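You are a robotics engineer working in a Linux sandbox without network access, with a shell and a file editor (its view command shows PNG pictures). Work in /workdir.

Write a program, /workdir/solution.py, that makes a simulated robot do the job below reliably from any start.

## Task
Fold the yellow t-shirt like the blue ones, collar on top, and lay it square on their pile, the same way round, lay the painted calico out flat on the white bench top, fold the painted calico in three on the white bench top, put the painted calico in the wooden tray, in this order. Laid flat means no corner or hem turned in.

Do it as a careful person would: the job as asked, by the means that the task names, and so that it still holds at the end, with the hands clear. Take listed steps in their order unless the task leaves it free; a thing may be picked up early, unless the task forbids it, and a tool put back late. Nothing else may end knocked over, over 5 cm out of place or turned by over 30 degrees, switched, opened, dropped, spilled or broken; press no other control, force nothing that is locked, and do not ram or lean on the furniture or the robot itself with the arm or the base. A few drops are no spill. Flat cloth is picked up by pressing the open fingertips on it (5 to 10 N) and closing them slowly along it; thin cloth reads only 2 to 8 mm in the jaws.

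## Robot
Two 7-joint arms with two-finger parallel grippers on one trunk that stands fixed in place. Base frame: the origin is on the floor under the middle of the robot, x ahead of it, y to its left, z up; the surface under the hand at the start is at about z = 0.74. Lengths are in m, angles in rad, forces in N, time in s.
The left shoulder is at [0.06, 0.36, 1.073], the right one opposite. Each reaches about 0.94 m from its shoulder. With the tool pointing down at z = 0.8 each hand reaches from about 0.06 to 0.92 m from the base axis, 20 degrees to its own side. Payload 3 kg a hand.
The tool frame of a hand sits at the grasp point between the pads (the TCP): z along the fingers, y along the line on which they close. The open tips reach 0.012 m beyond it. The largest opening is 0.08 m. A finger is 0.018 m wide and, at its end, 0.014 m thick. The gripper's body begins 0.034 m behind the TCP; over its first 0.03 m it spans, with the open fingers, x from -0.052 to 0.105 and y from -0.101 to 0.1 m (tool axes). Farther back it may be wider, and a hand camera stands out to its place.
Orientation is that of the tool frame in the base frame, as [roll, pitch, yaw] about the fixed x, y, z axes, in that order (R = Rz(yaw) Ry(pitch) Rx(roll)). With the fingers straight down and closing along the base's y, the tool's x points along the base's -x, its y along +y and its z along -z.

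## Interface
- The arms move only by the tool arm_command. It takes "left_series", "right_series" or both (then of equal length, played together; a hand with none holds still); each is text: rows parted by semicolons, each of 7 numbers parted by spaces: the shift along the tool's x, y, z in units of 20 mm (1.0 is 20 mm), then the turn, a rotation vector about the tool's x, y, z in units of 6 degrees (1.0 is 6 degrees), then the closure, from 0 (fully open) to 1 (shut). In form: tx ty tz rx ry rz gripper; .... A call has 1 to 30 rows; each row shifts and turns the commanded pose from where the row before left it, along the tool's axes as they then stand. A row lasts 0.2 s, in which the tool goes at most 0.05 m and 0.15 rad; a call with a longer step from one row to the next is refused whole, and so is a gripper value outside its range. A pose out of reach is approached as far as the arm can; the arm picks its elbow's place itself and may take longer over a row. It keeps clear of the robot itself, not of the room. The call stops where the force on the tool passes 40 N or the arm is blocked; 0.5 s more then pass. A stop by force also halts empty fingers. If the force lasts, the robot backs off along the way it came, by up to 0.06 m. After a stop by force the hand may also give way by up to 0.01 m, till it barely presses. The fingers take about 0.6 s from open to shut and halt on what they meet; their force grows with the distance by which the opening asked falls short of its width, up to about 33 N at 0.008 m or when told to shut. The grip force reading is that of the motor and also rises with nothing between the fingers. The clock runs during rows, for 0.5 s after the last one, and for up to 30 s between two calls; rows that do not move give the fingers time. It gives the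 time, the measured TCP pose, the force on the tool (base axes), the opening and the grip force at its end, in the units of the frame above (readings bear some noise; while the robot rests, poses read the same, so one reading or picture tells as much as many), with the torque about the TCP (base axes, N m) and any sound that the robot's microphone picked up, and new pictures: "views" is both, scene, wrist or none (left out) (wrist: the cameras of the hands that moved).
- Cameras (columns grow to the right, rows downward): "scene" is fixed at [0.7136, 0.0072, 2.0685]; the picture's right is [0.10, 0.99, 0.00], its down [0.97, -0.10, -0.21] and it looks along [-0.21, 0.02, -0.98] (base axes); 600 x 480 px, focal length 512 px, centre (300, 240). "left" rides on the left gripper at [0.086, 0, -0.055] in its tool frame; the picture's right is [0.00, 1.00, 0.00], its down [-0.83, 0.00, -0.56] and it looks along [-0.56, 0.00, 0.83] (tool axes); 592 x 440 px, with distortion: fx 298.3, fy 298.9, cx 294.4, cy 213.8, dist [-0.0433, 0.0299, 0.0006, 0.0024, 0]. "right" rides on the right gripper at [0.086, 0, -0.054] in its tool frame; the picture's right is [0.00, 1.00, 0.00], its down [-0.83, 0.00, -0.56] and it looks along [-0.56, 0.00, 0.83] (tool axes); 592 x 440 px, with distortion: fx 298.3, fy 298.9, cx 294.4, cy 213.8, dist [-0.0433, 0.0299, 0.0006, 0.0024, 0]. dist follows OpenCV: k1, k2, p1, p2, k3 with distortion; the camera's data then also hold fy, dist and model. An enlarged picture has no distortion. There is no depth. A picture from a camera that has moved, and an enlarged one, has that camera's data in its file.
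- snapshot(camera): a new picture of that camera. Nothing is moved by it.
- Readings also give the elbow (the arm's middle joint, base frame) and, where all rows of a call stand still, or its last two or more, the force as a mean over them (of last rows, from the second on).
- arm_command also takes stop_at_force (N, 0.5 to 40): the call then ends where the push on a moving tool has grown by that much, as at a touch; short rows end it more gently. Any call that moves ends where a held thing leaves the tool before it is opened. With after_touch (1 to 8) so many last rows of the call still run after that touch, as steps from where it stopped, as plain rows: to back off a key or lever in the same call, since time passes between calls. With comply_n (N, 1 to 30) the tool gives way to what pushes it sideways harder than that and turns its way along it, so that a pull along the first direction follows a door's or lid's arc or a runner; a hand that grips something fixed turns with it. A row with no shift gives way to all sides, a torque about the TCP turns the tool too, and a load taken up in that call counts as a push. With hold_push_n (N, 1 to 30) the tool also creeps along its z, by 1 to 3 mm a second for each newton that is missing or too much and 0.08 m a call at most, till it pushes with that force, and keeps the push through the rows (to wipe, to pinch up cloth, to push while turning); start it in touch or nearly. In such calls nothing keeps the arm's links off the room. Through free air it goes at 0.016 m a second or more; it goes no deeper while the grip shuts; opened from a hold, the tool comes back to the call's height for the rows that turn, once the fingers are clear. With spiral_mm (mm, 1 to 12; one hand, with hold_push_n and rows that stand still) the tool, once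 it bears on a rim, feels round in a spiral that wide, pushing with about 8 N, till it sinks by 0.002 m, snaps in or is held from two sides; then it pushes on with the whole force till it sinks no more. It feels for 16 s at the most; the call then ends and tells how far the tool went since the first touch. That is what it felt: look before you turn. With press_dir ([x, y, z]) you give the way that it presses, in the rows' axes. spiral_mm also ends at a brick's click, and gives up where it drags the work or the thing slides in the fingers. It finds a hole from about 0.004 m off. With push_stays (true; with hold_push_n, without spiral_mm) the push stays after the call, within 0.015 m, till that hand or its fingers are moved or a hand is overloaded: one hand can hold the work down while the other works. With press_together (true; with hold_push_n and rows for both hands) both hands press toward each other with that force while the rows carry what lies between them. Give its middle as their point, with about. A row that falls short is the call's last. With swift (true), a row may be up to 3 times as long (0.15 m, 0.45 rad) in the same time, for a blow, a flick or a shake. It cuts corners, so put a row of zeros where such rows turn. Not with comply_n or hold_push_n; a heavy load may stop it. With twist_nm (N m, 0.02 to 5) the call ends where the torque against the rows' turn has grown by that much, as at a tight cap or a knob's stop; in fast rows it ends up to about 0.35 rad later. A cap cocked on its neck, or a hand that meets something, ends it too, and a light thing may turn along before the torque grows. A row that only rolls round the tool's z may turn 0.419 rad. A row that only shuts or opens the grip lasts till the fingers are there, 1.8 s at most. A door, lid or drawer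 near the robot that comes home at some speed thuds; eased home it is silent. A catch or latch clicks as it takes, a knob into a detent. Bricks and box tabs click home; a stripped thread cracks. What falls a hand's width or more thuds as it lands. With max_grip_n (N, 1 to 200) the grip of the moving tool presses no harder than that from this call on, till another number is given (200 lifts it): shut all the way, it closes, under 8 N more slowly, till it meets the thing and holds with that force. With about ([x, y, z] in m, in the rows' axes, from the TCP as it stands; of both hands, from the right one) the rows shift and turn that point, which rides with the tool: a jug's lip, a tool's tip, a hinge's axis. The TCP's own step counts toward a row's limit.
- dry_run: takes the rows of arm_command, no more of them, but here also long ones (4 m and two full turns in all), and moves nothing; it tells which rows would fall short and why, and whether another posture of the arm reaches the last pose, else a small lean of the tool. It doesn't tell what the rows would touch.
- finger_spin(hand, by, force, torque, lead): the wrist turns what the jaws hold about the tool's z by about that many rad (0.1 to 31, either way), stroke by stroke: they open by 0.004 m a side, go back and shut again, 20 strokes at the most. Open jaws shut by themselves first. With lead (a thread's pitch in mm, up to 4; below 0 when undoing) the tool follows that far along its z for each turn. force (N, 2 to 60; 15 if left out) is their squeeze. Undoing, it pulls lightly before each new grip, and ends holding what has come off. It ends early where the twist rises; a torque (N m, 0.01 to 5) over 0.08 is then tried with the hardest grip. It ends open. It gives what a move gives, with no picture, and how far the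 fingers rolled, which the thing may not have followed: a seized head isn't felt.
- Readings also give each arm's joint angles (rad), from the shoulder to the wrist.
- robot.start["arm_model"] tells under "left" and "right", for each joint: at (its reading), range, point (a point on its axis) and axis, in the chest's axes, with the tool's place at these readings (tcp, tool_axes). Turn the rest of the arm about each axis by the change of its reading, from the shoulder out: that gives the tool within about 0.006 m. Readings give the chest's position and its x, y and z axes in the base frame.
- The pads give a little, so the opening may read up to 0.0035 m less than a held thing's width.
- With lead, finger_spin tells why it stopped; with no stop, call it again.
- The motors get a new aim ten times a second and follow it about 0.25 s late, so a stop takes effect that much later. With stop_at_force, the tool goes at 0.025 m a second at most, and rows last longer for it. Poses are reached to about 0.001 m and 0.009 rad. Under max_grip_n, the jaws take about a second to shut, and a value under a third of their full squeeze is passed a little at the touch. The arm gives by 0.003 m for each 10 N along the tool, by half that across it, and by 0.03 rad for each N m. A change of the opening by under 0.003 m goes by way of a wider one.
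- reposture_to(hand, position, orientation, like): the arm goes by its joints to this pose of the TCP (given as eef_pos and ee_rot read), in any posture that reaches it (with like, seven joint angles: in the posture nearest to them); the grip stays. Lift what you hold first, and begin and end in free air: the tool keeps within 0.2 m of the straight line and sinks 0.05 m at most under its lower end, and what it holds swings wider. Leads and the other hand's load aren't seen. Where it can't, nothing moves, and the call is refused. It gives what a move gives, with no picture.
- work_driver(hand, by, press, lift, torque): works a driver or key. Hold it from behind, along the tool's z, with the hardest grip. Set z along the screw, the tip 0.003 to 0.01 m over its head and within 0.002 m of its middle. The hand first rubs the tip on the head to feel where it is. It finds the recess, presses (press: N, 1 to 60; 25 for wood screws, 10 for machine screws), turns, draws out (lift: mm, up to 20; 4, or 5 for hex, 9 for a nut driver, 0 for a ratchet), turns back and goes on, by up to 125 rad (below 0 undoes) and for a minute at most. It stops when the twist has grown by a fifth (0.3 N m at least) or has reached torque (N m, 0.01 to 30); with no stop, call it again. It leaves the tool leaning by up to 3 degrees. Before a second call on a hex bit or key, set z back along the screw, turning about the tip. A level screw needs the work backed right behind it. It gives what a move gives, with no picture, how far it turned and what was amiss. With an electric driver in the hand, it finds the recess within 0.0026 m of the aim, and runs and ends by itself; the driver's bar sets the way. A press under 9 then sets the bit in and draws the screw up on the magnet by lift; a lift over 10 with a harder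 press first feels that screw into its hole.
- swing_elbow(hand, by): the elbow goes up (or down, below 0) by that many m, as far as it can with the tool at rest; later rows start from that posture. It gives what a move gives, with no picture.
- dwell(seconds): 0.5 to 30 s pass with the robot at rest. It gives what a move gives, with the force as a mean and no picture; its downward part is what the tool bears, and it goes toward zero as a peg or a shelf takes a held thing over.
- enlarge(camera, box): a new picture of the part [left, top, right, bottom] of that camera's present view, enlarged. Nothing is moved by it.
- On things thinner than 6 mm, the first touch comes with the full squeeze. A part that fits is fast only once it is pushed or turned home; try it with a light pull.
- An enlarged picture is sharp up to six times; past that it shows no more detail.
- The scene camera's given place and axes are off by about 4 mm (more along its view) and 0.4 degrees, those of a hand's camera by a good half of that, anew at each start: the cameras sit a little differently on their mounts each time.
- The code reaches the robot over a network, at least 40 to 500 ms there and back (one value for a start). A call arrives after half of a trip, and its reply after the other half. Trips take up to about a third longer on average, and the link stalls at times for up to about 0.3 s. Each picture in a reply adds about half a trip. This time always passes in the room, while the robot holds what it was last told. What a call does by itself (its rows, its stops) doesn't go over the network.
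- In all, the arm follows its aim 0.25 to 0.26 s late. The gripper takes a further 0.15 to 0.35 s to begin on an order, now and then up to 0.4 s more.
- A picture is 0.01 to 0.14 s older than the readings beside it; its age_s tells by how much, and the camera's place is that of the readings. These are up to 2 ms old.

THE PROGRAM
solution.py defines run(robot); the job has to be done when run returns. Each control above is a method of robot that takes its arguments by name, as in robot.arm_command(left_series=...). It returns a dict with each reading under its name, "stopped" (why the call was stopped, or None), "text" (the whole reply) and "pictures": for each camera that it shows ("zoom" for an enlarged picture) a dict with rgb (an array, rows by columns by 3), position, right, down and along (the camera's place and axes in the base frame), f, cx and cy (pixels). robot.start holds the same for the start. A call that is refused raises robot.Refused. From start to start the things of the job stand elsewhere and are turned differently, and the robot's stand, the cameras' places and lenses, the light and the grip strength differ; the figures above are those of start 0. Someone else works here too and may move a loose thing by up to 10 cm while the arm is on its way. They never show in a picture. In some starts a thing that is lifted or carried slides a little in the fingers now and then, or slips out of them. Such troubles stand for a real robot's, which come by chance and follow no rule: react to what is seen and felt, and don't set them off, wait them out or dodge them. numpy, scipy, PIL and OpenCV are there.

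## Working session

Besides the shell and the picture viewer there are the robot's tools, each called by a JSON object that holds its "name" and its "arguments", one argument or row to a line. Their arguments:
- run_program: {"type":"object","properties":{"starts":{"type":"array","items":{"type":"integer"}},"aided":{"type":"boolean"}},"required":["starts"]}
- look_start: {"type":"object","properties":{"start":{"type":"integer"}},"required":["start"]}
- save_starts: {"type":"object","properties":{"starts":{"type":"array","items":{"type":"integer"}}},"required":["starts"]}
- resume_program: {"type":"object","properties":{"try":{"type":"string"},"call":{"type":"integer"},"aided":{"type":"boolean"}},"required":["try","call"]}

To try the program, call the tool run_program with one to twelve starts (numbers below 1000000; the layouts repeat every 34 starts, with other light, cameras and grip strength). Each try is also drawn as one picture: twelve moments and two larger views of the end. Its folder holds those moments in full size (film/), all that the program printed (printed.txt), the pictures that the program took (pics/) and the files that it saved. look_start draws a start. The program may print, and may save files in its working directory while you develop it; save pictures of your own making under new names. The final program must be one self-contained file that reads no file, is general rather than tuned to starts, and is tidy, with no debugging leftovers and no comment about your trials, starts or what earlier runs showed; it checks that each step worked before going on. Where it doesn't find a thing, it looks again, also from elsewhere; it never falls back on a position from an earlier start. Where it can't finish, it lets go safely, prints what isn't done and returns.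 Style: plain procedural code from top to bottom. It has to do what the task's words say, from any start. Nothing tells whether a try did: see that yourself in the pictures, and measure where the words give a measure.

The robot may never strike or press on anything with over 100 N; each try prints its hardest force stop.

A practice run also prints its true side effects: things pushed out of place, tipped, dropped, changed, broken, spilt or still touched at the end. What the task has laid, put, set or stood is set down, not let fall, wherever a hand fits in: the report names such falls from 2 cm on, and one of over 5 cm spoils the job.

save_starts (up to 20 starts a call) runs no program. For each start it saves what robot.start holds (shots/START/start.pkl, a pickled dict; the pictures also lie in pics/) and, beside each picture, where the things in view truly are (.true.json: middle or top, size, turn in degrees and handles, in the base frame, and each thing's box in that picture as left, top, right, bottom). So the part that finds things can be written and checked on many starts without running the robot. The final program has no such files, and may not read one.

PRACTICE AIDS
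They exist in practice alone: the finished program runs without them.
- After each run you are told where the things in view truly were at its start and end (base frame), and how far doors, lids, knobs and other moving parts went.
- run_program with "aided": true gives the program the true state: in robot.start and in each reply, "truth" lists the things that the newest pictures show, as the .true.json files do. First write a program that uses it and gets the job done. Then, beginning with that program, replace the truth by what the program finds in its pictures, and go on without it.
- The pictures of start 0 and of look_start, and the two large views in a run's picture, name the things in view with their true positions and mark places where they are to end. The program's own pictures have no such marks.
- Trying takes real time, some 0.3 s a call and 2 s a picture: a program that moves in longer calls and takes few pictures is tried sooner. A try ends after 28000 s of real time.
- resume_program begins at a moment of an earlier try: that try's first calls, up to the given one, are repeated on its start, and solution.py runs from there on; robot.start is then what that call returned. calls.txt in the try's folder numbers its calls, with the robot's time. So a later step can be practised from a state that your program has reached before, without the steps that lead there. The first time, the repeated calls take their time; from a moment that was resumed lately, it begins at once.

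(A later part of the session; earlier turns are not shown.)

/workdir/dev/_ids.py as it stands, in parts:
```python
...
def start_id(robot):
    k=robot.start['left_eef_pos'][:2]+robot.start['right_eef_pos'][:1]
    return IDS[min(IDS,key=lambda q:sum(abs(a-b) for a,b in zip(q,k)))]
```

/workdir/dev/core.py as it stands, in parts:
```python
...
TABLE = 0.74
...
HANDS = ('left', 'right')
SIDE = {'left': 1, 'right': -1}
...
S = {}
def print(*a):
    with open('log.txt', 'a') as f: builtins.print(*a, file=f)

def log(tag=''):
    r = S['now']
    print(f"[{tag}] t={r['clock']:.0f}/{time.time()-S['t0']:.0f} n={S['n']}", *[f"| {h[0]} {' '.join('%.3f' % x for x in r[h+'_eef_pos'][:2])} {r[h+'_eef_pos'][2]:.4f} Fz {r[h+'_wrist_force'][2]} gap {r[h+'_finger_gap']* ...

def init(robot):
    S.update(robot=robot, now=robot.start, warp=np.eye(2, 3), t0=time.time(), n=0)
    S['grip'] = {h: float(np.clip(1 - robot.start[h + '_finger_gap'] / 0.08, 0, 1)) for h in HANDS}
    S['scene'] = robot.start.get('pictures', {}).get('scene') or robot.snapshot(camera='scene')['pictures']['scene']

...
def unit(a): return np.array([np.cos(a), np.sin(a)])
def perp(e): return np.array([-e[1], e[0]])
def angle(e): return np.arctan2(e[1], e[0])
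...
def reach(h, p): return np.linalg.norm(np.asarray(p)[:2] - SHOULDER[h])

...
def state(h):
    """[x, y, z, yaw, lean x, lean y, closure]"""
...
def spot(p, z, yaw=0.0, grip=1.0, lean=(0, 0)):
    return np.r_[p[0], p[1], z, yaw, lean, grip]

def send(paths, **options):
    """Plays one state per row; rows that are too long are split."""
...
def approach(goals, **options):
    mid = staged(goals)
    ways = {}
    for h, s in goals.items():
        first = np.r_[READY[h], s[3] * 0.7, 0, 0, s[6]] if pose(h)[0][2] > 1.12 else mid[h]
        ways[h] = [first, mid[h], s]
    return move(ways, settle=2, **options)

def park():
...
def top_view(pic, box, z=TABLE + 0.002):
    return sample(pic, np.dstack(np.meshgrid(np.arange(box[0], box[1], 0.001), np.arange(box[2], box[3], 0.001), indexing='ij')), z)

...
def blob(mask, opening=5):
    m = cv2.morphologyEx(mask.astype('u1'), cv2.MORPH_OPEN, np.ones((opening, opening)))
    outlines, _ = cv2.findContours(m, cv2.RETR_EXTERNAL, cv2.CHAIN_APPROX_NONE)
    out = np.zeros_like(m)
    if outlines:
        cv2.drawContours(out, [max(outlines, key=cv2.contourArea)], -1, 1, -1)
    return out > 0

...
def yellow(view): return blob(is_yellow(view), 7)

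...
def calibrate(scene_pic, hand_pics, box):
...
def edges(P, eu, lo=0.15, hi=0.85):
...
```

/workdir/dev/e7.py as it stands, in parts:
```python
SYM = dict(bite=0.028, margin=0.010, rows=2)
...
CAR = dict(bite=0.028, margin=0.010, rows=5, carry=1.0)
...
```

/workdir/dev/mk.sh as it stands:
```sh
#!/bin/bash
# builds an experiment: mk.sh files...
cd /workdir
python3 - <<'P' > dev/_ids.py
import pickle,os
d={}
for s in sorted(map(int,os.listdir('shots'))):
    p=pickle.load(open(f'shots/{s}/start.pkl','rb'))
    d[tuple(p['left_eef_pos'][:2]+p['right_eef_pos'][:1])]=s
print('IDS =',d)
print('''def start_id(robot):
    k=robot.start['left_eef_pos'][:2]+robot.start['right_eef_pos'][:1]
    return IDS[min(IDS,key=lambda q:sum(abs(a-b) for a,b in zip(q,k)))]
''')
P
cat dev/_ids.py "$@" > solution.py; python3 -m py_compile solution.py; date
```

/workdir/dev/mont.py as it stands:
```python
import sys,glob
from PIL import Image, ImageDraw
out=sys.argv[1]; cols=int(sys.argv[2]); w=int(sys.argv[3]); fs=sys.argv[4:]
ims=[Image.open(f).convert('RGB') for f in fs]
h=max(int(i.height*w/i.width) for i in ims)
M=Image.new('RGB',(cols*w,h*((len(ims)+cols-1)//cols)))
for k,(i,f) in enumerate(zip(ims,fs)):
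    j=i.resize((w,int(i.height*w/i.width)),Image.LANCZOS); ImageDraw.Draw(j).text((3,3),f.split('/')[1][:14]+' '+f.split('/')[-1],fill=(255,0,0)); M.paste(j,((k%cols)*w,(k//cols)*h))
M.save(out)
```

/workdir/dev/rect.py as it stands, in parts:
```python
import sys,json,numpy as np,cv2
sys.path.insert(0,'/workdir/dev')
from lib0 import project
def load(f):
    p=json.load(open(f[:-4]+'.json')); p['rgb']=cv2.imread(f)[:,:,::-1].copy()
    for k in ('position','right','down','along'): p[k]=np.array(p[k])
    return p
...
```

```bash
cd /workdir
cat > dev/e8.py <<'E'
def need_lean(h, p):
    r = reach(h, p)
    return np.interp(r, [0.19, 0.32], [30, 0])
def drape_test(px, py, ly, ry, k):
    print('== drape', px, py, ly, ry, k)
    yaw = {'left': -90, 'right': 90}
    approach({h: spot((0.62, 0.05 + 0.07 * SIDE[h]), 0.80, yaw[h]) for h in HANDS})
    def at(h, x, z, t):
        p = np.array([x, py + 0.07 * SIDE[h]])
        lean = (0, -ly) if h == 'left' else (-k * need_lean(h, p), ry)
        return spot(p, z, yaw[h], 1, lean)
    ok = send({h: np.array([spot((0.62 - 0.12 * t, 0.05 + 0.07 * SIDE[h]), 0.8 + 0.24 * t, yaw[h]) for t in np.linspace(0, 1, 8)]) for h in HANDS})
    ok = ok and send({h: np.array([at(h, px + 0.115, 1.04, 0)]) for h in HANDS}); log('over')
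    ok = ok and send({h: np.array([at(h, px + 0.115 - 0.215 * t, 1.04 - 0.22 * t ** 1.4, t) for t in np.linspace(0, 1, 12)]) for h in HANDS}, views='scene'); log('down')
    print([np.round(S['now'][h + '_joint angles'], 2).tolist() for h in HANDS], np.round(state('right')[3:6]))
    send({h: np.array([state(h) + np.r_[0.05 * (h == 'right'), 0.03 * SIDE[h], 0.06, 0, 0, 0, 0]]) for h in HANDS})
    park()
def inline_test(xn, xf, y0, y1, far, f0=None, f1=None, yawfar=0):
    print('== inline', xn, xf, y0, y1, far, f0, f1, yawfar)
    near = 'left' if far == 'right' else 'right'
    ends = {near: (xn, y0, y1, 0), far: (xf, y0 if f0 is None else f0, y1 if f1 is None else f1, yawfar)}
    approach({h: spot((e[0], e[1]), 0.79, e[3]) for h, e in ends.items()}); log('at')
    send({h: np.array([spot((e[0], e[1] + (e[2] - e[1]) * (1 - np.cos(t)) / 2), 0.79 + 0.28 * abs(e[2] - e[1]) * np.sin(t), e[3]) for t in np.linspace(0, np.pi, 14)]) for h, e in ends.items()}); log('to')
    park()
D, I = drape_test, inline_test
T = {
 0: [(D, .35, -.37, 20, 0, 1), (D, .35, -.37, 20, 15, 0.7), (D, .35, -.37, 5, 10, 0.4)],
 13: [(D, .35, -.25, 20, 0, 1), (D, .35, -.25, 15, 0, 0.7), (D, .35, -.30, 20, 10, 1)],
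 34: [(D, .40, -.37, 20, 0, 1), (D, .40, -.27, 20, 0, 1), (D, .40, -.32, 10, 10, 0.6)],
 19: [(D, .45, -.38, 25, 0, 1), (D, .45, -.17, 15, 0, 1), (D, .45, -.27, 10, 10, 1)],
 24: [(I, .36, .595, .26, -.02, 'left'), (I, .36, .595, -.16, .12, 'right'), (I, .36, .595, -.16, .12, 'left')],
 14: [(I, .34, .575, .35, .07, 'left'), (I, .34, .575, .04, .32, 'left'), (I, .34, .575, -.04, .24, 'right')],
 26: [(I, .34, .575, -.04, .24, 'left'), (I, .40, .635, -.04, .24, 'left'), (I, .30, .535, -.04, .24, 'right')],
 23: [(I, .33, .65, .11, .22, 'left', .03, .30), (I, .33, .65, -.07, .04, 'left', -.15, .12), (I, .33, .65, .03, .14, 'left', -.05, .22)],
}
def run(robot):
    init(robot); park()
    for t in T[start_id(robot)]: t[0](*t[1:])
E
dev/mk.sh dev/core.py dev/e8.py
```

```text
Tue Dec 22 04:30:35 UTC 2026
```

{"name": "run_program", "arguments": {
  "starts": [0,13,34,19,24,14,26,23],
  "aided": true
}}

```text
start 0: the program ran to its end; ended at 75 s after 19 calls; force stops 0; side effects: none; picture: runs/011_start0/film.png
truly, at the start (base frame, m): yellow t-shirt middle [0.478, 0.02, 0.742]; painted calico middle [0.676, -0.444, 0.741]; white bench top top [0.547, 0.0, 0.74], turned -90.0 degrees; calico tray top [0.384, 0.477, 0.745], turned -3.0 degrees; folded blue t-shirt middle [0.354, -0.372, 0.771], turned -93.0 degrees; folded blue t-shirt middle [0.353, -0.371, 0.75], turned -95.0 degrees
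truly, at the end (base frame, m): yellow t-shirt middle [0.478, 0.02, 0.742]; painted calico middle [0.676, -0.444, 0.741]; white bench top top [0.547, 0.0, 0.74], turned -90.0 degrees; calico tray top [0.384, 0.477, 0.745], turned -3.0 degrees

start 13: the program ran to its end; ended at 66 s after 19 calls; force stops 0; side effects: none; picture: runs/011_start13/film.png
truly, at the start (base frame, m): yellow t-shirt middle [0.478, 0.02, 0.742]; painted calico middle [0.652, -0.435, 0.741]; white bench top top [0.547, 0.0, 0.74], turned -90.0 degrees; folded blue t-shirt middle [0.35, -0.357, 0.771], turned -89.0 degrees; folded blue t-shirt middle [0.348, -0.354, 0.75], turned -92.0 degrees
truly, at the end (base frame, m): yellow t-shirt middle [0.478, 0.02, 0.742]; painted calico middle [0.652, -0.435, 0.741]; white bench top top [0.547, 0.0, 0.74], turned -90.0 degrees; calico tray top [0.446, 0.476, 0.745], turned -178.0 degrees

start 34: the program ran to its end; ended at 73 s after 19 calls; force stops 0; side effects: none; picture: runs/011_start34/film.png
truly, at the start (base frame, m): yellow t-shirt middle [0.478, 0.02, 0.742]; painted calico middle [0.676, -0.444, 0.741]; white bench top top [0.547, 0.0, 0.74], turned -90.0 degrees; calico tray top [0.384, 0.477, 0.745], turned -3.0 degrees; folded blue t-shirt middle [0.354, -0.372, 0.771], turned -93.0 degrees; folded blue t-shirt middle [0.353, -0.371, 0.75], turned -95.0 degrees
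truly, at the end (base frame, m): yellow t-shirt middle [0.478, 0.02, 0.742]; painted calico middle [0.676, -0.444, 0.741]; white bench top top [0.547, 0.0, 0.74], turned -90.0 degrees; calico tray top [0.384, 0.477, 0.745], turned -3.0 degrees

start 19: the program ran to its end; ended at 66 s after 19 calls; force stops 0; side effects: none; picture: runs/011_start19/film.png
truly, at the start (base frame, m): yellow t-shirt middle [0.528, 0.07, 0.742]; painted calico middle [0.724, -0.364, 0.741]; white bench top top [0.597, 0.05, 0.74], turned -90.0 degrees; calico tray top [0.494, 0.529, 0.745], turned 2.0 degrees; folded blue t-shirt middle [0.402, -0.321, 0.771], turned -89.0 degrees; folded blue t-shirt middle [0.4, -0.317, 0.75], turned -91.0 degrees; wooden tray middle [0.494, 0.529, 0.752], turned 2.0 degrees
truly, at the end (base frame, m): yellow t-shirt middle [0.528, 0.07, 0.742]; painted calico middle [0.724, -0.364, 0.741]; white bench top top [0.597, 0.05, 0.74], turned -90.0 degrees; calico tray top [0.494, 0.529, 0.745], turned 2.0 degrees

start 24: the program ran to its end; ended at 52 s after 10 calls; force stops 0; side effects: none; picture: runs/011_start24/film.png
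truly, at the start (base frame, m): yellow t-shirt middle [0.528, 0.07, 0.742]; painted calico middle [0.704, -0.391, 0.741]; white bench top top [0.597, 0.05, 0.74], turned -90.0 degrees; calico tray top [0.551, 0.478, 0.745], turned -167.0 degrees; folded blue t-shirt middle [0.409, -0.319, 0.771], turned -88.0 degrees; wooden tray middle [0.551, 0.478, 0.752], turned -167.0 degrees
truly, at the end (base frame, m): yellow t-shirt middle [0.528, 0.07, 0.742]; painted calico middle [0.704, -0.391, 0.741]; white bench top top [0.597, 0.05, 0.74], turned -90.0 degrees; calico tray top [0.551, 0.478, 0.745], turned -167.0 degrees

start 14: the program ran to its end; ended at 49 s after 10 calls; force stops 0; side effects: none; picture: runs/011_start14/film.png
truly, at the start (base frame, m): yellow t-shirt middle [0.528, 0.07, 0.742]; painted calico middle [0.689, -0.356, 0.741]; white bench top top [0.597, 0.05, 0.74], turned -90.0 degrees; calico tray top [0.602, 0.513, 0.745], turned -180.0 degrees; folded blue t-shirt middle [0.402, -0.289, 0.771], turned -93.0 degrees; folded blue t-shirt middle [0.401, -0.288, 0.75], turned -95.0 degrees; wooden tray middle [0.602, 0.513, 0.752], turned -180.0 degrees
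truly, at the end (base frame, m): yellow t-shirt middle [0.528, 0.07, 0.742]; painted calico middle [0.689, -0.356, 0.741]; white bench top top [0.597, 0.05, 0.74], turned -90.0 degrees; calico tray top [0.602, 0.513, 0.745], turned -180.0 degrees

start 26: the program ran to its end; ended at 52 s after 10 calls; force stops 0; side effects: none; picture: runs/011_start26/film.png
truly, at the start (base frame, m): yellow t-shirt middle [0.528, 0.07, 0.742]; painted calico middle [0.697, -0.376, 0.741]; white bench top top [0.597, 0.05, 0.74], turned -90.0 degrees; calico tray top [0.485, 0.492, 0.745], turned 18.0 degrees; folded blue t-shirt middle [0.405, -0.313, 0.771], turned -89.0 degrees; folded blue t-shirt middle [0.403, -0.31, 0.75], turned -91.0 degrees; wooden tray middle [0.485, 0.492, 0.752], turned 18.0 degrees
truly, at the end (base frame, m): yellow t-shirt middle [0.528, 0.07, 0.742]; painted calico middle [0.697, -0.376, 0.741]; white bench top top [0.597, 0.05, 0.74], turned -90.0 degrees; calico tray top [0.485, 0.492, 0.745], turned 18.0 degrees

start 23: the program ran to its end; ended at 48 s after 10 calls; force stops 0; side effects: none; picture: runs/011_start23/film.png
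truly, at the start (base frame, m): yellow t-shirt middle [0.478, 0.07, 0.742]; painted calico middle [0.657, -0.379, 0.741]; white bench top top [0.547, 0.05, 0.74], turned -90.0 degrees; calico tray top [0.474, 0.455, 0.745], turned -177.0 degrees; folded blue t-shirt middle [0.355, -0.3, 0.771], turned -85.0 degrees; folded blue t-shirt middle [0.356, -0.294, 0.75], turned -87.0 degrees; wooden tray middle [0.474, 0.455, 0.752], turned -177.0 degrees
truly, at the end (base frame, m): yellow t-shirt middle [0.478, 0.07, 0.742]; painted calico middle [0.657, -0.379, 0.741]; white bench top top [0.547, 0.05, 0.74], turned -90.0 degrees; calico tray top [0.474, 0.455, 0.745], turned -177.0 degrees
```

```bash
cd /workdir; for s in 0 13 34 19 24 14 26 23; do cut -c1-150 runs/011_start$s/log.txt | sed 's/t=[0-9]*\/[0-9]* n=[0-9]* //; s/gap [0-9.]* gf [0-9]*//g'; done; python3 dev/mont.py /tmp/a.png 3 500 $(ls runs/011_start{0,13}/pics/*scene.png | grep -v 000_)
```

```text
== drape 0.35 -0.37 20 0 1
[over] | l 0.466 -0.300 1.0379 Fz -0.2  | r 0.463 -0.440 1.0407 Fz -0.5 
[down] | l 0.250 -0.301 0.8225 Fz -0.2  | r 0.253 -0.438 0.8176 Fz 0.4 
[[0.62, 0.84, 0.66, 1.84, -0.87, 0.38, 0.25], [0.18, -0.13, -0.54, 3.01, -0.34, 0.7, -1.6]] [ 90. -26.  -0.]
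POSTURE left [-2.485, 1.014, 2.45, 2.145, -0.595, 1.836, 0.068] [0.3489 0.5614 1.2535]
== drape 0.35 -0.37 20 15 0.7
[over] | l 0.465 -0.299 1.0398 Fz -0.2  | r 0.467 -0.438 1.0436 Fz 1.4 
[down] | l 0.249 -0.300 0.8202 Fz 0.6  | r 0.248 -0.441 0.8190 Fz -0.1 
[[0.45, 0.99, 0.88, 1.81, -1.18, 0.53, 0.4], [0.59, -0.35, -1.29, 3.04, -0.49, 0.71, -1.73]] [ 90. -19.  15.]
POSTURE left [-2.443, 1.031, 2.44, 2.149, -0.614, 1.841, 0.099] [0.3541 0.557  1.2503]
== drape 0.35 -0.37 5 10 0.4
[over] | l 0.467 -0.301 1.0452 Fz 0.0  | r 0.466 -0.441 1.0399 Fz 0.2 
REACH right (row 11: the arm would meet the robot's body; short by 0.031 m and 0.035 rad)
[down] | l 0.269 -0.297 0.8443 Fz -0.1  | r 0.287 -0.442 0.8733 Fz 0.2 
[[0.45, 1.05, 1.01, 1.64, -1.03, 0.97, 0.22], [0.48, -0.84, -1.26, 3.03, -0.92, 0.96, -1.38]] [90. -7. 10.]
POSTURE left [-2.395, 1.077, 2.433, 2.145, -0.646, 1.881, 0.134] [0.3503 0.5583 1.2506]
POSTURE right [0.398, -0.859, -0.613, 2.176, -0.452, 1.709, -0.105] [ 0.3505 -0.5606  1.2491]
== drape 0.35 -0.25 20 0 1
[over] | l 0.462 -0.182 1.0363 Fz 1.0  | r 0.458 -0.324 1.0398 Fz 0.5 
[down] | l 0.249 -0.178 0.8233 Fz 0.7  | r 0.255 -0.319 0.8197 Fz -0.4 
[[0.56, 0.56, 0.53, 2.28, -0.82, 0.1, 0.22], [0.5, -0.12, -0.37, 3.01, 0.04, 0.74, -1.45]] [ 90. -29.  -0.]
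POSTURE left [-2.47, 1.023, 2.447, 2.154, -0.604, 1.833, 0.079] [0.3515 0.5582 1.2509]
== drape 0.35 -0.25 15 0 0.7
[over] | l 0.466 -0.177 1.0382 Fz -0.1  | r 0.465 -0.316 1.0370 Fz 0.1 
REACH right (row 11: the arm would meet the robot's body; short by 0.01 m and 0.017 rad)
[down] | l 0.275 -0.185 0.8475 Fz 0.5  | r 0.276 -0.326 0.8574 Fz 0.5 
[[0.1, 0.82, 1.04, 2.15, -1.16, 0.57, 0.34], [1.06, -0.78, -1.28, 3.03, -0.92, 1.01, -0.82]] [ 90. -16.   0.]
POSTURE left [-2.445, 1.061, 2.431, 2.152, -0.632, 1.852, 0.089] [0.3475 0.5662 1.2487]
POSTURE right [0.545, -0.948, -0.67, 2.18, -0.545, 1.758, -0.009] [ 0.3519 -0.5611  1.2452]
== drape 0.35 -0.3 20 10 1
[over] | l 0.469 -0.227 1.0408 Fz 0.2  | r 0.464 -0.374 1.0413 Fz -0.2 
[down] | l 0.252 -0.232 0.8173 Fz 0.0  | r 0.252 -0.370 0.8206 Fz -0.8 
[[0.25, 0.94, 0.95, 2.03, -1.36, 0.49, 0.51], [1.14, -0.67, -1.62, 2.94, -0.78, 1.03, -1.15]] [ 90. -30.  10.]
POSTURE left [-2.428, 1.047, 2.429, 2.147, -0.628, 1.857, 0.108] [0.352  0.5609 1.249 ]
POSTURE right [0.485, -0.92, -0.628, 2.178, -0.499, 1.752, -0.028] [ 0.3472 -0.5533  1.2524]
== drape 0.4 -0.37 20 0 1
[over] | l 0.517 -0.300 1.0400 Fz -0.2  | r 0.514 -0.440 1.0432 Fz -0.5 
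[down] | l 0.299 -0.301 0.8199 Fz 0.5  | r 0.300 -0.443 0.8200 Fz -0.9 
[[0.54, 0.91, 0.7, 1.77, -0.88, 0.43, 0.14], [0.2, -0.11, -0.56, 3.0, -0.32, 0.52, -1.63]] [ 90. -15.  -0.]
POSTURE left [-2.466, 1.019, 2.445, 2.143, -0.604, 1.836, 0.079] [0.3519 0.5592 1.2535]
== drape 0.4 -0.27 20 0 1
[over] | l 0.517 -0.201 1.0416 Fz 0.6  | r 0.517 -0.338 1.0424 Fz -0.3 
[down] | l 0.300 -0.200 0.8192 Fz -0.2  | r 0.300 -0.339 0.8204 Fz 0.4 
[[0.13, 0.91, 0.95, 2.08, -1.29, 0.46, 0.37], [0.46, -0.12, -0.42, 3.0, -0.05, 0.57, -1.46]] [ 90. -18.   0.]
POSTURE left [-2.466, 1.045, 2.449, 2.157, -0.609, 1.847, 0.086] [0.346  0.5595 1.2508]
== drape 0.4 -0.32 10 10 0.6
[over] | l 0.518 -0.251 1.0403 Fz 0.0  | r 0.515 -0.390 1.0452 Fz 1.0 
[down] | l 0.299 -0.249 0.8169 Fz 0.0  | r 0.298 -0.389 0.8181 Fz 0.2 
[[0.28, 1.03, 1.0, 1.84, -1.14, 0.78, 0.26], [-0.97, -0.2, 0.95, 3.03, 0.68, 0.53, -2.26]] [ 90. -11.  10.]
POSTURE left [-2.431, 1.063, 2.443, 2.154, -0.628, 1.861, 0.115] [0.3481 0.5581 1.2513]
== drape 0.45 -0.38 25 0 1
[over] | l 0.569 -0.309 1.0402 Fz -0.6  | r 0.566 -0.452 1.0404 Fz 0.2 
[down] | l 0.348 -0.308 0.8216 Fz 0.1  | r 0.350 -0.448 0.8209 Fz 0.1 
[[0.5, 0.96, 0.68, 1.7, -0.84, 0.35, 0.03], [0.26, -0.04, -0.59, 2.97, -0.18, 0.27, -1.72]] [90. -4. -0.]
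POSTURE left [-2.45, 1.03, 2.44, 2.145, -0.616, 1.845, 0.089] [0.3516 0.56   1.2519]
== drape 0.45 -0.17 15 0 1
[over] | l 0.561 -0.105 1.0395 Fz -0.2  | r 0.566 -0.236 1.0395 Fz 0.7 
[down] | l 0.352 -0.098 0.8198 Fz 0.0  | r 0.351 -0.245 0.8189 Fz 0.4 
[[-0.2, 0.88, 1.06, 2.26, -1.3, 0.55, 0.22], [0.55, -0.01, -0.17, 2.97, 0.01, 0.2, -1.21]] [90. -1. -0.]
POSTURE left [-2.45, 1.035, 2.433, 2.149, -0.613, 1.843, 0.089] [0.3517 0.5612 1.2487]
== drape 0.45 -0.27 10 10 1
[over] | l 0.566 -0.201 1.0417 Fz -0.2  | r 0.565 -0.339 1.0388 Fz -0.6 
[down] | l 0.350 -0.200 0.8200 Fz 0.3  | r 0.352 -0.340 0.8217 Fz 0.0 
[[0.11, 1.0, 1.03, 1.93, -1.16, 0.76, 0.18], [0.53, -0.06, -0.48, 2.96, 0.41, 0.38, -1.92]] [90. -7. 10.]
POSTURE left [-2.433, 1.054, 2.443, 2.154, -0.623, 1.862, 0.115] [0.3486 0.5572 1.2503]
== inline 0.36 0.595 0.26 -0.02 left None None 0
[at] | l 0.595 0.265 0.7917 Fz -0.2  | r 0.359 0.262 0.7912 Fz 0.5 
[to] | l 0.593 -0.022 0.7902 Fz 0.5  | r 0.358 -0.022 0.7887 Fz -0.6 
== inline 0.36 0.595 -0.16 0.12 right None None 0
[at] | l 0.362 -0.159 0.7863 Fz -1.0  | r 0.595 -0.159 0.7917 Fz 0.0 
REACH left  (row 5: the arm would meet the other arm; short by 0.01 m and 0.0 rad)
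[to] | l 0.357 -0.110 0.8476 Fz -1.2  | r 0.592 -0.102 0.8555 Fz -0.4 
POSTURE left [0.641, -0.991, -0.688, 2.145, -0.583, 1.819, 0.058] [0.3522 0.5589 1.2539]
== inline 0.36 0.595 -0.16 0.12 left None None 0
[at] | l 0.596 -0.157 0.7926 Fz 0.1  | r 0.362 -0.167 0.7910 Fz -0.4 
[to] | l 0.594 0.119 0.7855 Fz -0.5  | r 0.360 0.121 0.7873 Fz -0.1 
== inline 0.34 0.575 0.35 0.07 left None None 0
[at] | l 0.575 0.352 0.7848 Fz 0.0  | r 0.339 0.346 0.7832 Fz -0.4 
[to] | l 0.576 0.068 0.7918 Fz -0.6  | r 0.341 0.068 0.7917 Fz -0.2 
== inline 0.34 0.575 0.04 0.32 left None None 0
[at] | l 0.573 0.042 0.7892 Fz -0.1  | r 0.340 0.036 0.7835 Fz -0.2 
[to] | l 0.575 0.319 0.7902 Fz -0.1  | r 0.339 0.321 0.7924 Fz -0.4 
== inline 0.34 0.575 -0.04 0.24 right None None 0
[at] | l 0.341 -0.041 0.7875 Fz -0.8  | r 0.579 -0.042 0.7858 Fz 0.2 
[to] | l 0.341 0.240 0.7932 Fz -0.1  | r 0.576 0.240 0.7906 Fz -1.2 
== inline 0.34 0.575 -0.04 0.24 left None None 0
[at] | l 0.573 -0.039 0.7902 Fz 0.7  | r 0.339 -0.042 0.7873 Fz 0.0 
[to] | l 0.575 0.240 0.7885 Fz -0.1  | r 0.340 0.241 0.7912 Fz 0.8 
== inline 0.4 0.635 -0.04 0.24 left None None 0
[at] | l 0.636 -0.037 0.7864 Fz 1.5  | r 0.399 -0.041 0.7883 Fz 0.0 
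[to] | l 0.636 0.240 0.7915 Fz 0.0  | r 0.399 0.240 0.7882 Fz -0.1 
== inline 0.3 0.535 -0.04 0.24 right None None 0
[at] | l 0.301 -0.038 0.7865 Fz -0.8  | r 0.536 -0.042 0.7909 Fz 0.4 
[to] | l 0.301 0.241 0.7908 Fz 0.5  | r 0.536 0.241 0.7889 Fz 0.1 
== inline 0.33 0.65 0.11 0.22 left 0.03 0.3 0
[at] | l 0.648 0.032 0.7881 Fz 0.0  | r 0.327 0.108 0.7844 Fz 0.0 
[to] | l 0.650 0.299 0.7906 Fz -0.4  | r 0.331 0.219 0.7924 Fz 0.6 
== inline 0.33 0.65 -0.07 0.04 left -0.15 0.12 0
[at] | l 0.653 -0.147 0.7889 Fz 0.2  | r 0.327 -0.071 0.7891 Fz 0.1 
[to] | l 0.649 0.120 0.7897 Fz 0.3  | r 0.331 0.039 0.7887 Fz 0.5 
== inline 0.33 0.65 0.03 0.14 left -0.05 0.22 0
[at] | l 0.650 -0.047 0.7889 Fz 0.5  | r 0.331 0.027 0.7907 Fz -0.3 
[to] | l 0.650 0.219 0.7903 Fz 0.1  | r 0.331 0.140 0.7890 Fz 0.1 
```

View /tmp/a.png

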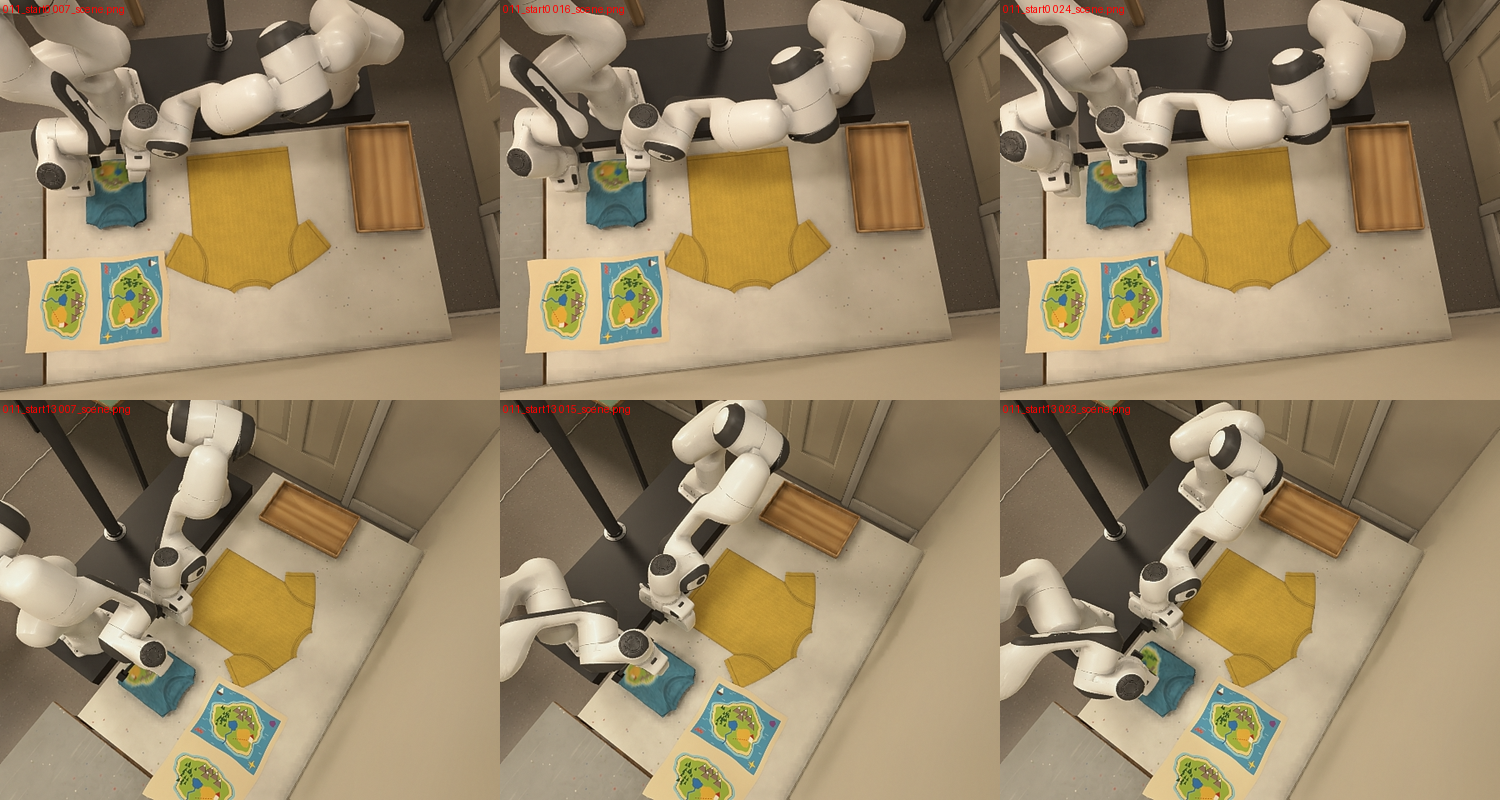

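```bash
cd /workdir
cat > dev/v1.py <<'E'
import sys,glob,json,pickle,numpy as np,cv2
sys.path.insert(0,'/workdir/dev')
from rect import load
import core
from core import *
S['warp']=np.eye(2,3)
ims=[]
for s in (1,2,4,5,7,8,16,18,20,26,28,33):
    tr=json.load(open(f'/workdir/shots/{s}/pics/000_scene.true.json'))
    tr=tr['things'] if isinstance(tr,dict) else tr
    b=[t for t in tr if 'bench' in t['name']][0]; c=b.get('centre') or b.get('top')
    p=load(f'/workdir/runs/007_start{s}/pics/003_zoom.png')
    v=top_view(p,(c[0]-0.36,c[0]+0.36,c[1]-0.70,c[1]-0.10))
    a=v['rgb'][::-2,::-2].copy(); a[~v['ok'][::-2,::-2]]=0
    g=np.clip((v['gb']-0.05)*500,0,255).astype('u1')[::-2,::-2]
    cv2.putText(a,str(s),(5,20),0,0.7,(255,0,0))
    ims.append(np.hstack([a,np.dstack([g]*3)]))
cv2.imwrite('/tmp/a.png',np.vstack([np.hstack(ims[i:i+3]) for i in range(0,12,3)])[:,:,::-1])
E
python3 dev/v1.py
```

```text
Traceback (most recent call last):
  File "/workdir/dev/v1.py", line 18, in <module>
    cv2.imwrite('/tmp/a.png',np.vstack([np.hstack(ims[i:i+3]) for i in range(0,12,3)])[:,:,::-1])
                                        ~~~~~~~~~^^^^^^^^^^^^
ValueError: all the input array dimensions except for the concatenation axis must match exactly, but along dimension 0, the array at index 0 has size 361 and the array at index 1 has size 360
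```

View /tmp/a.png

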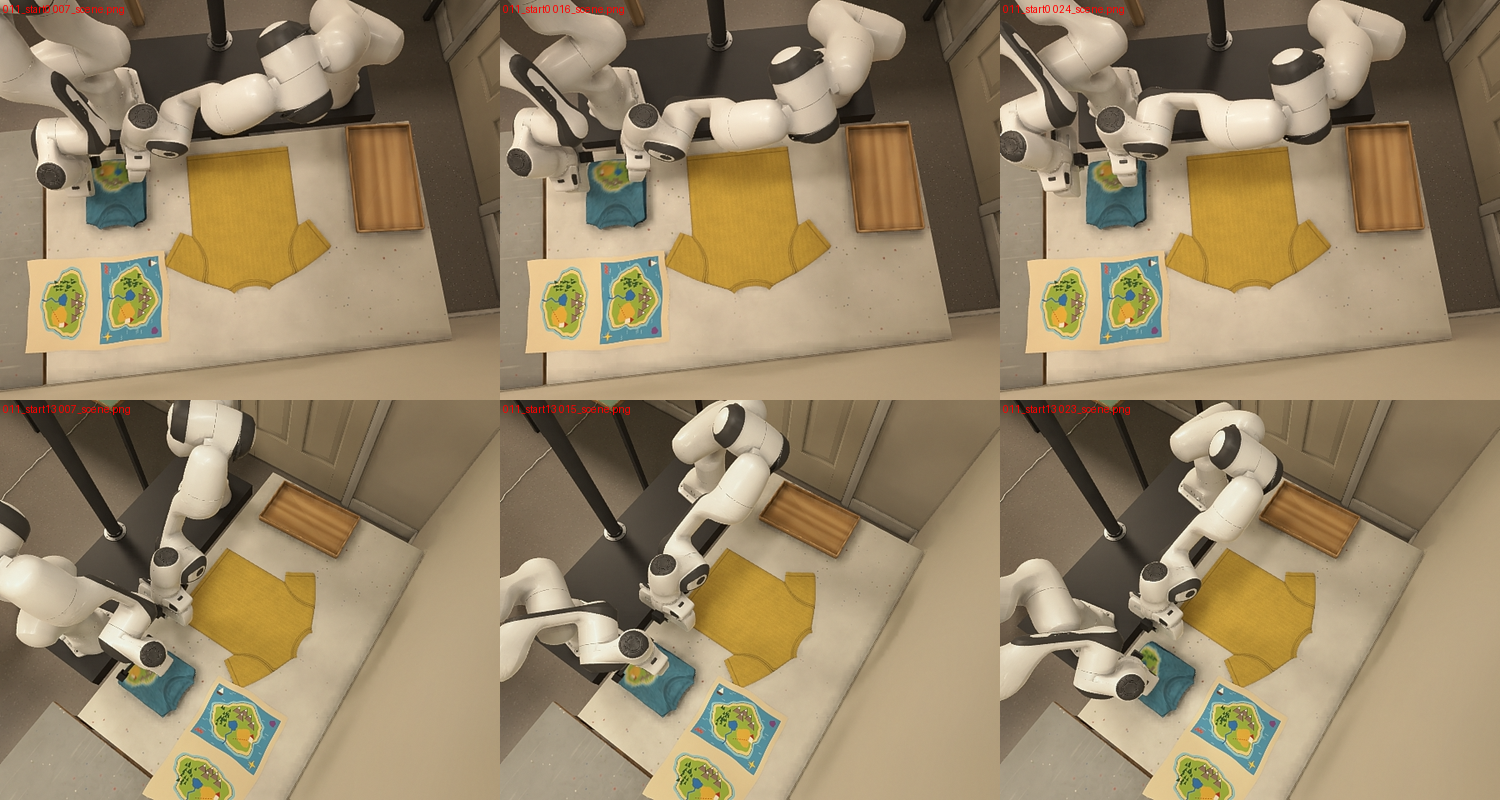

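```bash
cd /workdir && sed -i 's/ims.append(np.hstack(\[a,np.dstack(\[g\]\*3)\]))/ims.append(np.hstack([a[:358,:298],np.dstack([g]*3)[:358,:298]]))/' dev/v1.py && python3 dev/v1.py
```

```text
(no output)
```

View /tmp/a.png

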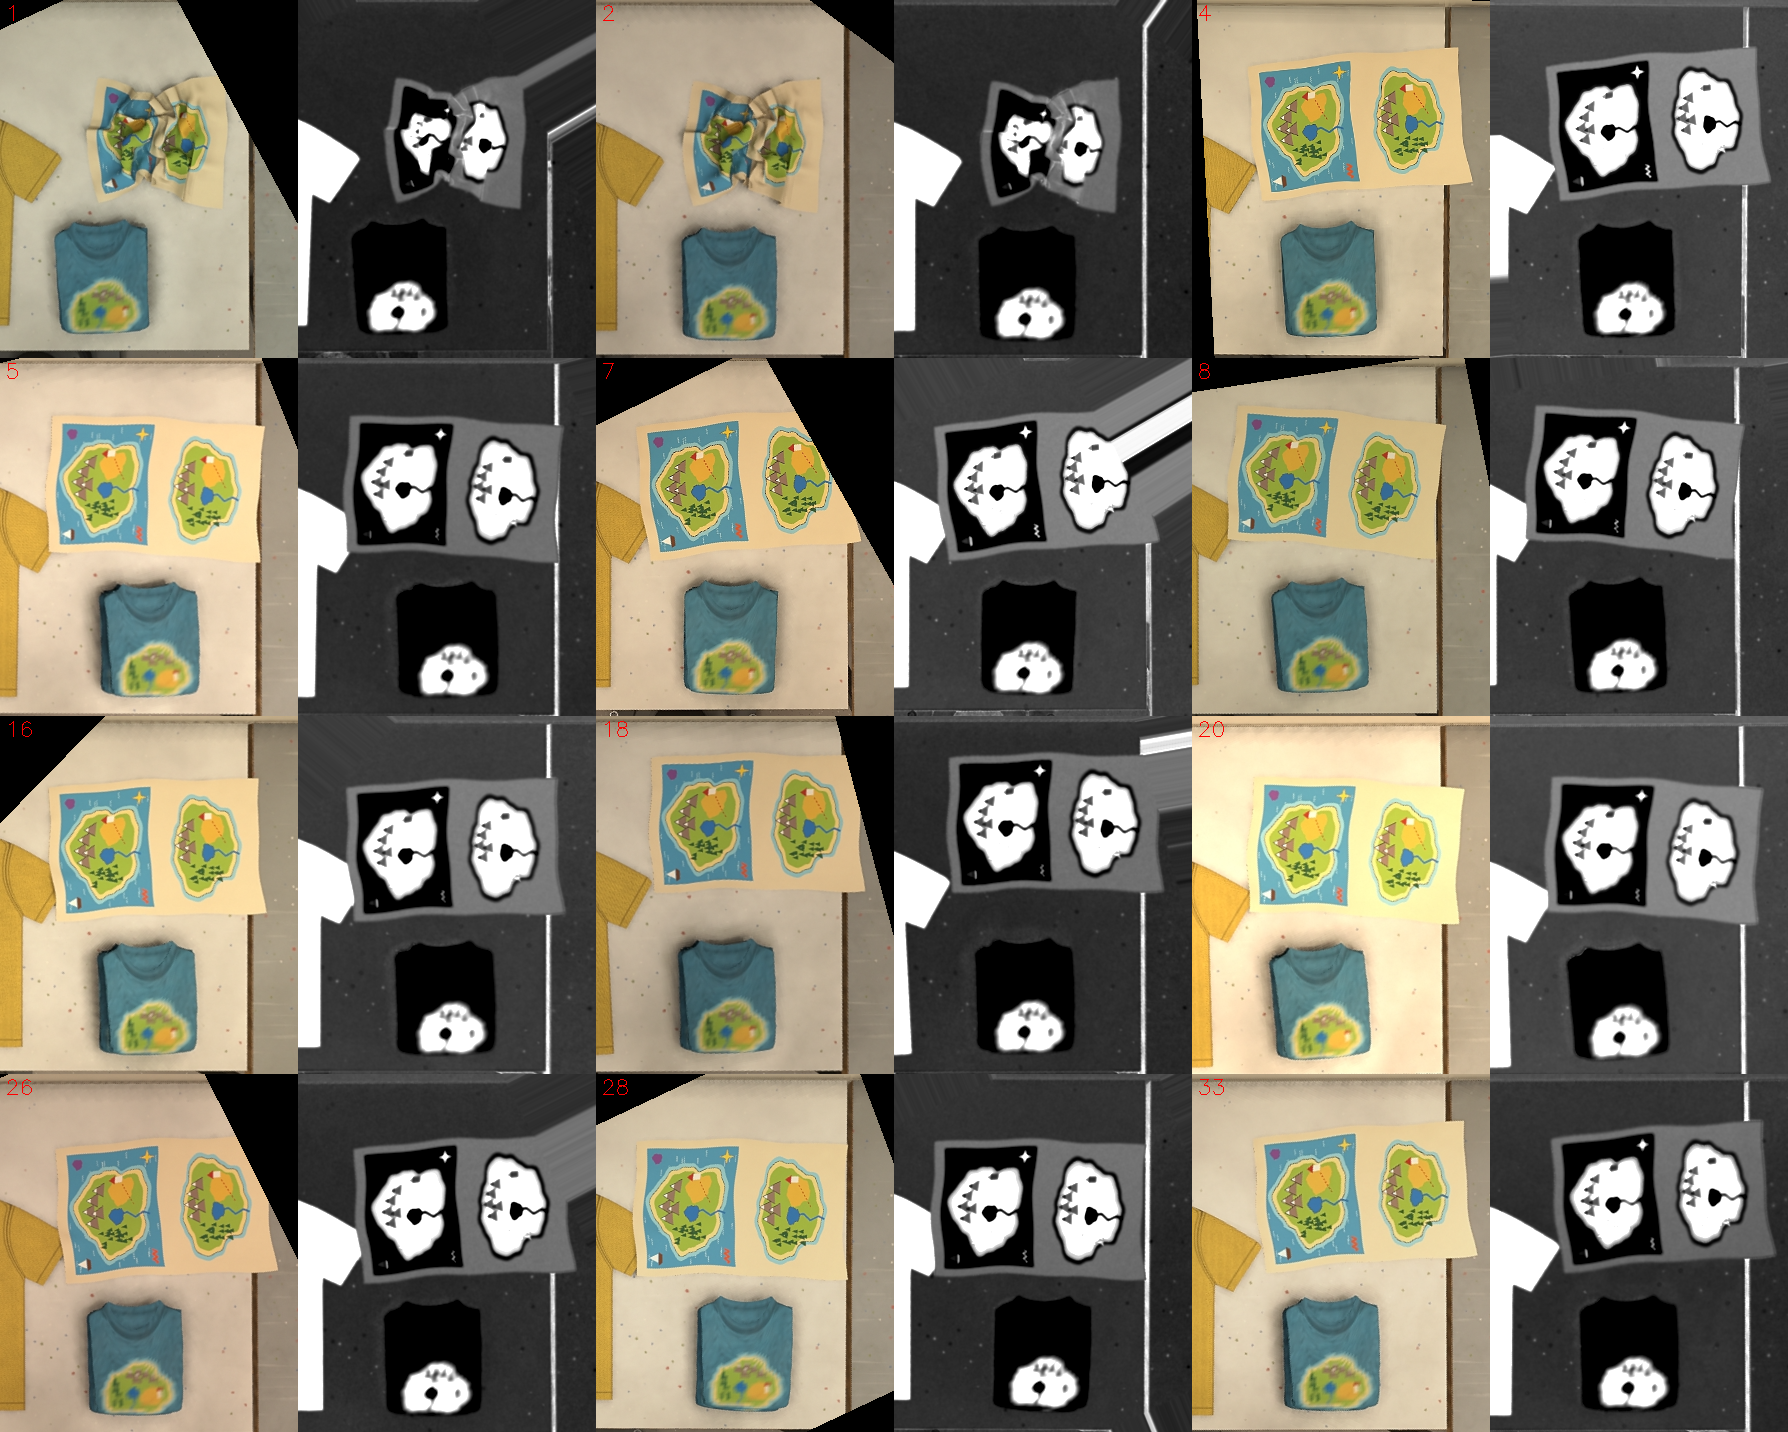

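```bash
cd /workdir && cat > dev/see.py <<'E'

BENCH = (0.17, 1.0, -0.72, 0.84)

def tinted(view):
    """Adds each pixel's tint and lightness against the bench top."""
    light = view['ok'] & (view['gb'] > 0.05) & (view['gb'] < 0.26) & (np.abs(view['rg'] - 0.1) < 0.12)
    light &= view['g'] > np.percentile(view['g'][light], 90) - 0.3 if light.any() else False
    base = {k: np.median(view[k][light]) if light.sum() > 50 else d for k, d in (('rg', 0.09), ('gb', 0.16), ('g', 5.3))}
    return view['rg'] - base['rg'], view['gb'] - base['gb'], view['g'] - base['g']

def is_teal(view):
    red, warm, light = tinted(view)
    return view['ok'] & (red < -0.22) & (warm < -0.08) & (light < -0.42)

def is_wood(view):
    red, warm, light = tinted(view)
    return view['ok'] & (red > 0.13) & (warm > 0.22) & (red > 0.42 * warm) & (light > -1.6)

def is_calico(view):
    red, warm, light = tinted(view)
    return view['ok'] & ((np.abs(warm) > 0.075) | (np.abs(red) > 0.2)) & (light > -0.75)

def hull(mask):
    out = np.zeros(mask.shape, 'u1')
    if mask.any():
        cv2.fillConvexPoly(out, cv2.convexHull(cv2.findNonZero(mask.astype('u1'))), 1)
    return out > 0

def box_of(P, eu):
    eu, (u0, u1, v0, v1) = edges(P, eu)
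    return {'mid': (u0 + u1) / 2 * eu + (v0 + v1) / 2 * perp(eu), 'u': eu, 'v': perp(eu), 'length': u1 - u0, 'width': v1 - v0}

def long_axis(P, near):
    (_, _), (a, b), turn = cv2.minAreaRect(P.astype('f4'))
    e = unit(np.radians(turn + (90 if b > a else 0)))
    return e if e @ near >= 0 else -e

def solid(pic, box, test, top, opening):
    """The footprint of an upright block: what its outlines at its foot and at its top share."""
    views = [top_view(pic, box, z) for z in (TABLE + 0.004, top)]
    return views[0]['xy'][np.all([hull(blob(test(v), opening)) for v in views], axis=0)]

def inside(xy, thing, margin):
    d = xy - thing['mid']
    return (np.abs(d @ thing['u']) < thing['length'] / 2 + margin) & (np.abs(d @ thing['v']) < thing['width'] / 2 + margin)

def calico_mask(view, others):
    mask = is_calico(view)
    for thing in others:
        mask &= ~inside(view['xy'], thing, 0.008)
    mask = cv2.morphologyEx(mask.astype('u1'), cv2.MORPH_OPEN, np.ones((3, 3)))
    red, warm, light = tinted(view)
    cream = (warm > 0.09) & (warm < 0.26) & (light > -0.3) & (np.abs(red) < 0.12)
    closed = cv2.morphologyEx(mask, cv2.MORPH_CLOSE, np.ones((5, 5)))
    best, most = np.zeros_like(mask), 0
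    for outline in cv2.findContours(closed, cv2.RETR_EXTERNAL, cv2.CHAIN_APPROX_NONE)[0]:
        if cv2.contourArea(outline) > 4000:
            part = cv2.drawContours(np.zeros_like(mask), [outline], -1, 1, -1)
            if cream[part > 0].sum() > most:
                best, most = part, cream[part > 0].sum()
    return blob(best, 9)
E
cat > dev/v2.py <<'E'
import sys,glob,json,pickle,numpy as np,cv2
sys.path.insert(0,'/workdir/dev')
from rect import load
exec(open('/workdir/dev/core.py').read()+open('/workdir/dev/see.py').read())
print=builtins.print
ims=[]
for s in (1,2,4,5,7,8,16,18,20,26,28,33):
    tr={}
    for f in glob.glob(f'/workdir/shots/{s}/pics/000_*.true.json'):
        t=json.load(open(f)); t=t['things'] if isinstance(t,dict) else t
        for x in t:
            if x['name']=='folded blue t-shirt' and x['centre'][2]<0.76: continue
            tr[x['name']]=x
    R=f'/workdir/runs/007_start{s}/pics/'
    calibrate(load(R+'002_zoom.png'),[load(R+'005_left.png'),load(R+'005_right.png')],(0.19,0.88,-0.28,0.55))
    p=load(R+'001_scene.png'); t0=time.time()
    P=solid(p,BENCH,is_teal,0.778,7); pile=box_of(P,np.array([1.,0]))
    P=solid(p,BENCH,is_wood,0.765,15); tray=box_of(P,long_axis(P,np.array([1.,0])))
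    v=top_view(load(R+'003_zoom.png'),BENCH); v['ok']&=~cv2.dilate(yellow(v).astype('u1'),np.ones((7,7))).astype(bool)
    m=calico_mask(v,[pile,tray]); P=v['xy'][m]; cal=box_of(P,np.array([0,1.]))
    tp=tr['folded blue t-shirt']; tt=tr['calico tray']
    f=lambda b:np.round([b['length'],b['width']],3)
    print(s,'pile',np.round((pile['mid']-tp['centre'][:2])*1000),round(np.degrees(angle(pile['u']))-tp['yaw']-90,1),f(pile),'tray',np.round((tray['mid']-(tt.get('top') or tt.get('centre'))[:2])*1000),round((np.degrees(angle(tray['u']))-tt['yaw']+90)%180-90,1),f(tray),'cal',f(cal),m.sum(),round(time.time()-t0,1))
    a=v['rgb'].copy(); cv2.drawContours(a,cv2.findContours(m.astype('u1'),0,1)[0],-1,(255,0,0),2); ims.append(a[:,:800][::-2,::-2])
cv2.imwrite('/tmp/a.png',np.vstack([np.hstack(ims[i:i+4]) for i in range(0,12,4)])[:,:,::-1])
E
python3 dev/v2.py; grep -h 'over\]' runs/011_start0/log.txt | cut -c1-30
```

```text
1 pile [68.  3.] -1.5 [0.064 0.112] tray [-2. -2.] 0.0 [0.345 0.205] cal [0.268 0.218] 60292 0.7
2 pile [ 50. -23.] -9.9 [0.098 0.137] tray [ 2. -1.] 0.4 [0.348 0.208] cal [0.269 0.217] 60200 0.6
4 pile [70.  9.] -1.8 [0.064 0.108] tray [ 7. -0.] -0.3 [0.346 0.206] cal [0.418 0.267] 113461 0.6
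5 pile [33. 44.] -3.1 [0.123 0.086] tray [-3.  4.] 0.1 [0.343 0.204] cal [0.424 0.267] 114383 0.5
7 pile [69. -0.] -8.1 [0.061 0.096] tray [ 2. -3.] 0.0 [0.347 0.205] cal [0.373 0.278] 102126 0.5
8 pile [62.  4.] -9.9 [0.061 0.09 ] tray [-6. -7.] 0.0 [0.342 0.203] cal [0.415 0.265] 111260 0.5
16 pile [39. 40.] -3.7 [0.126 0.086] tray [ 4. -3.] -0.6 [0.345 0.207] cal [0.417 0.266] 111859 0.6
18 pile [39. 41.] -0.5 [0.122 0.093] tray [-0.  0.] 0.0 [0.347 0.208] cal [0.414 0.266] 111024 0.6
20 pile [70. 12.] -11.4 [0.062 0.105] tray [-2. -2.] 0.1 [0.346 0.206] cal [0.417 0.266] 112438 0.5
26 pile [70.  7.] -3.5 [0.065 0.113] tray [-0.  3.] 0.5 [0.349 0.209] cal [0.416 0.268] 109263 0.6
28 pile [71. -5.] 2.8 [0.062 0.094] tray [3. 1.] 0.0 [0.346 0.206] cal [0.416 0.267] 112417 0.5
33 pile [69. -1.] -1.5 [0.063 0.089] tray [-2. -1.] 0.1 [0.343 0.206] cal [0.417 0.266] 112041 0.5
[over] t=17/16 n=4 | l 0.466 -
[over] t=41/39 n=10 | l 0.465 
[over] t=63/61 n=16 | l 0.467 
```

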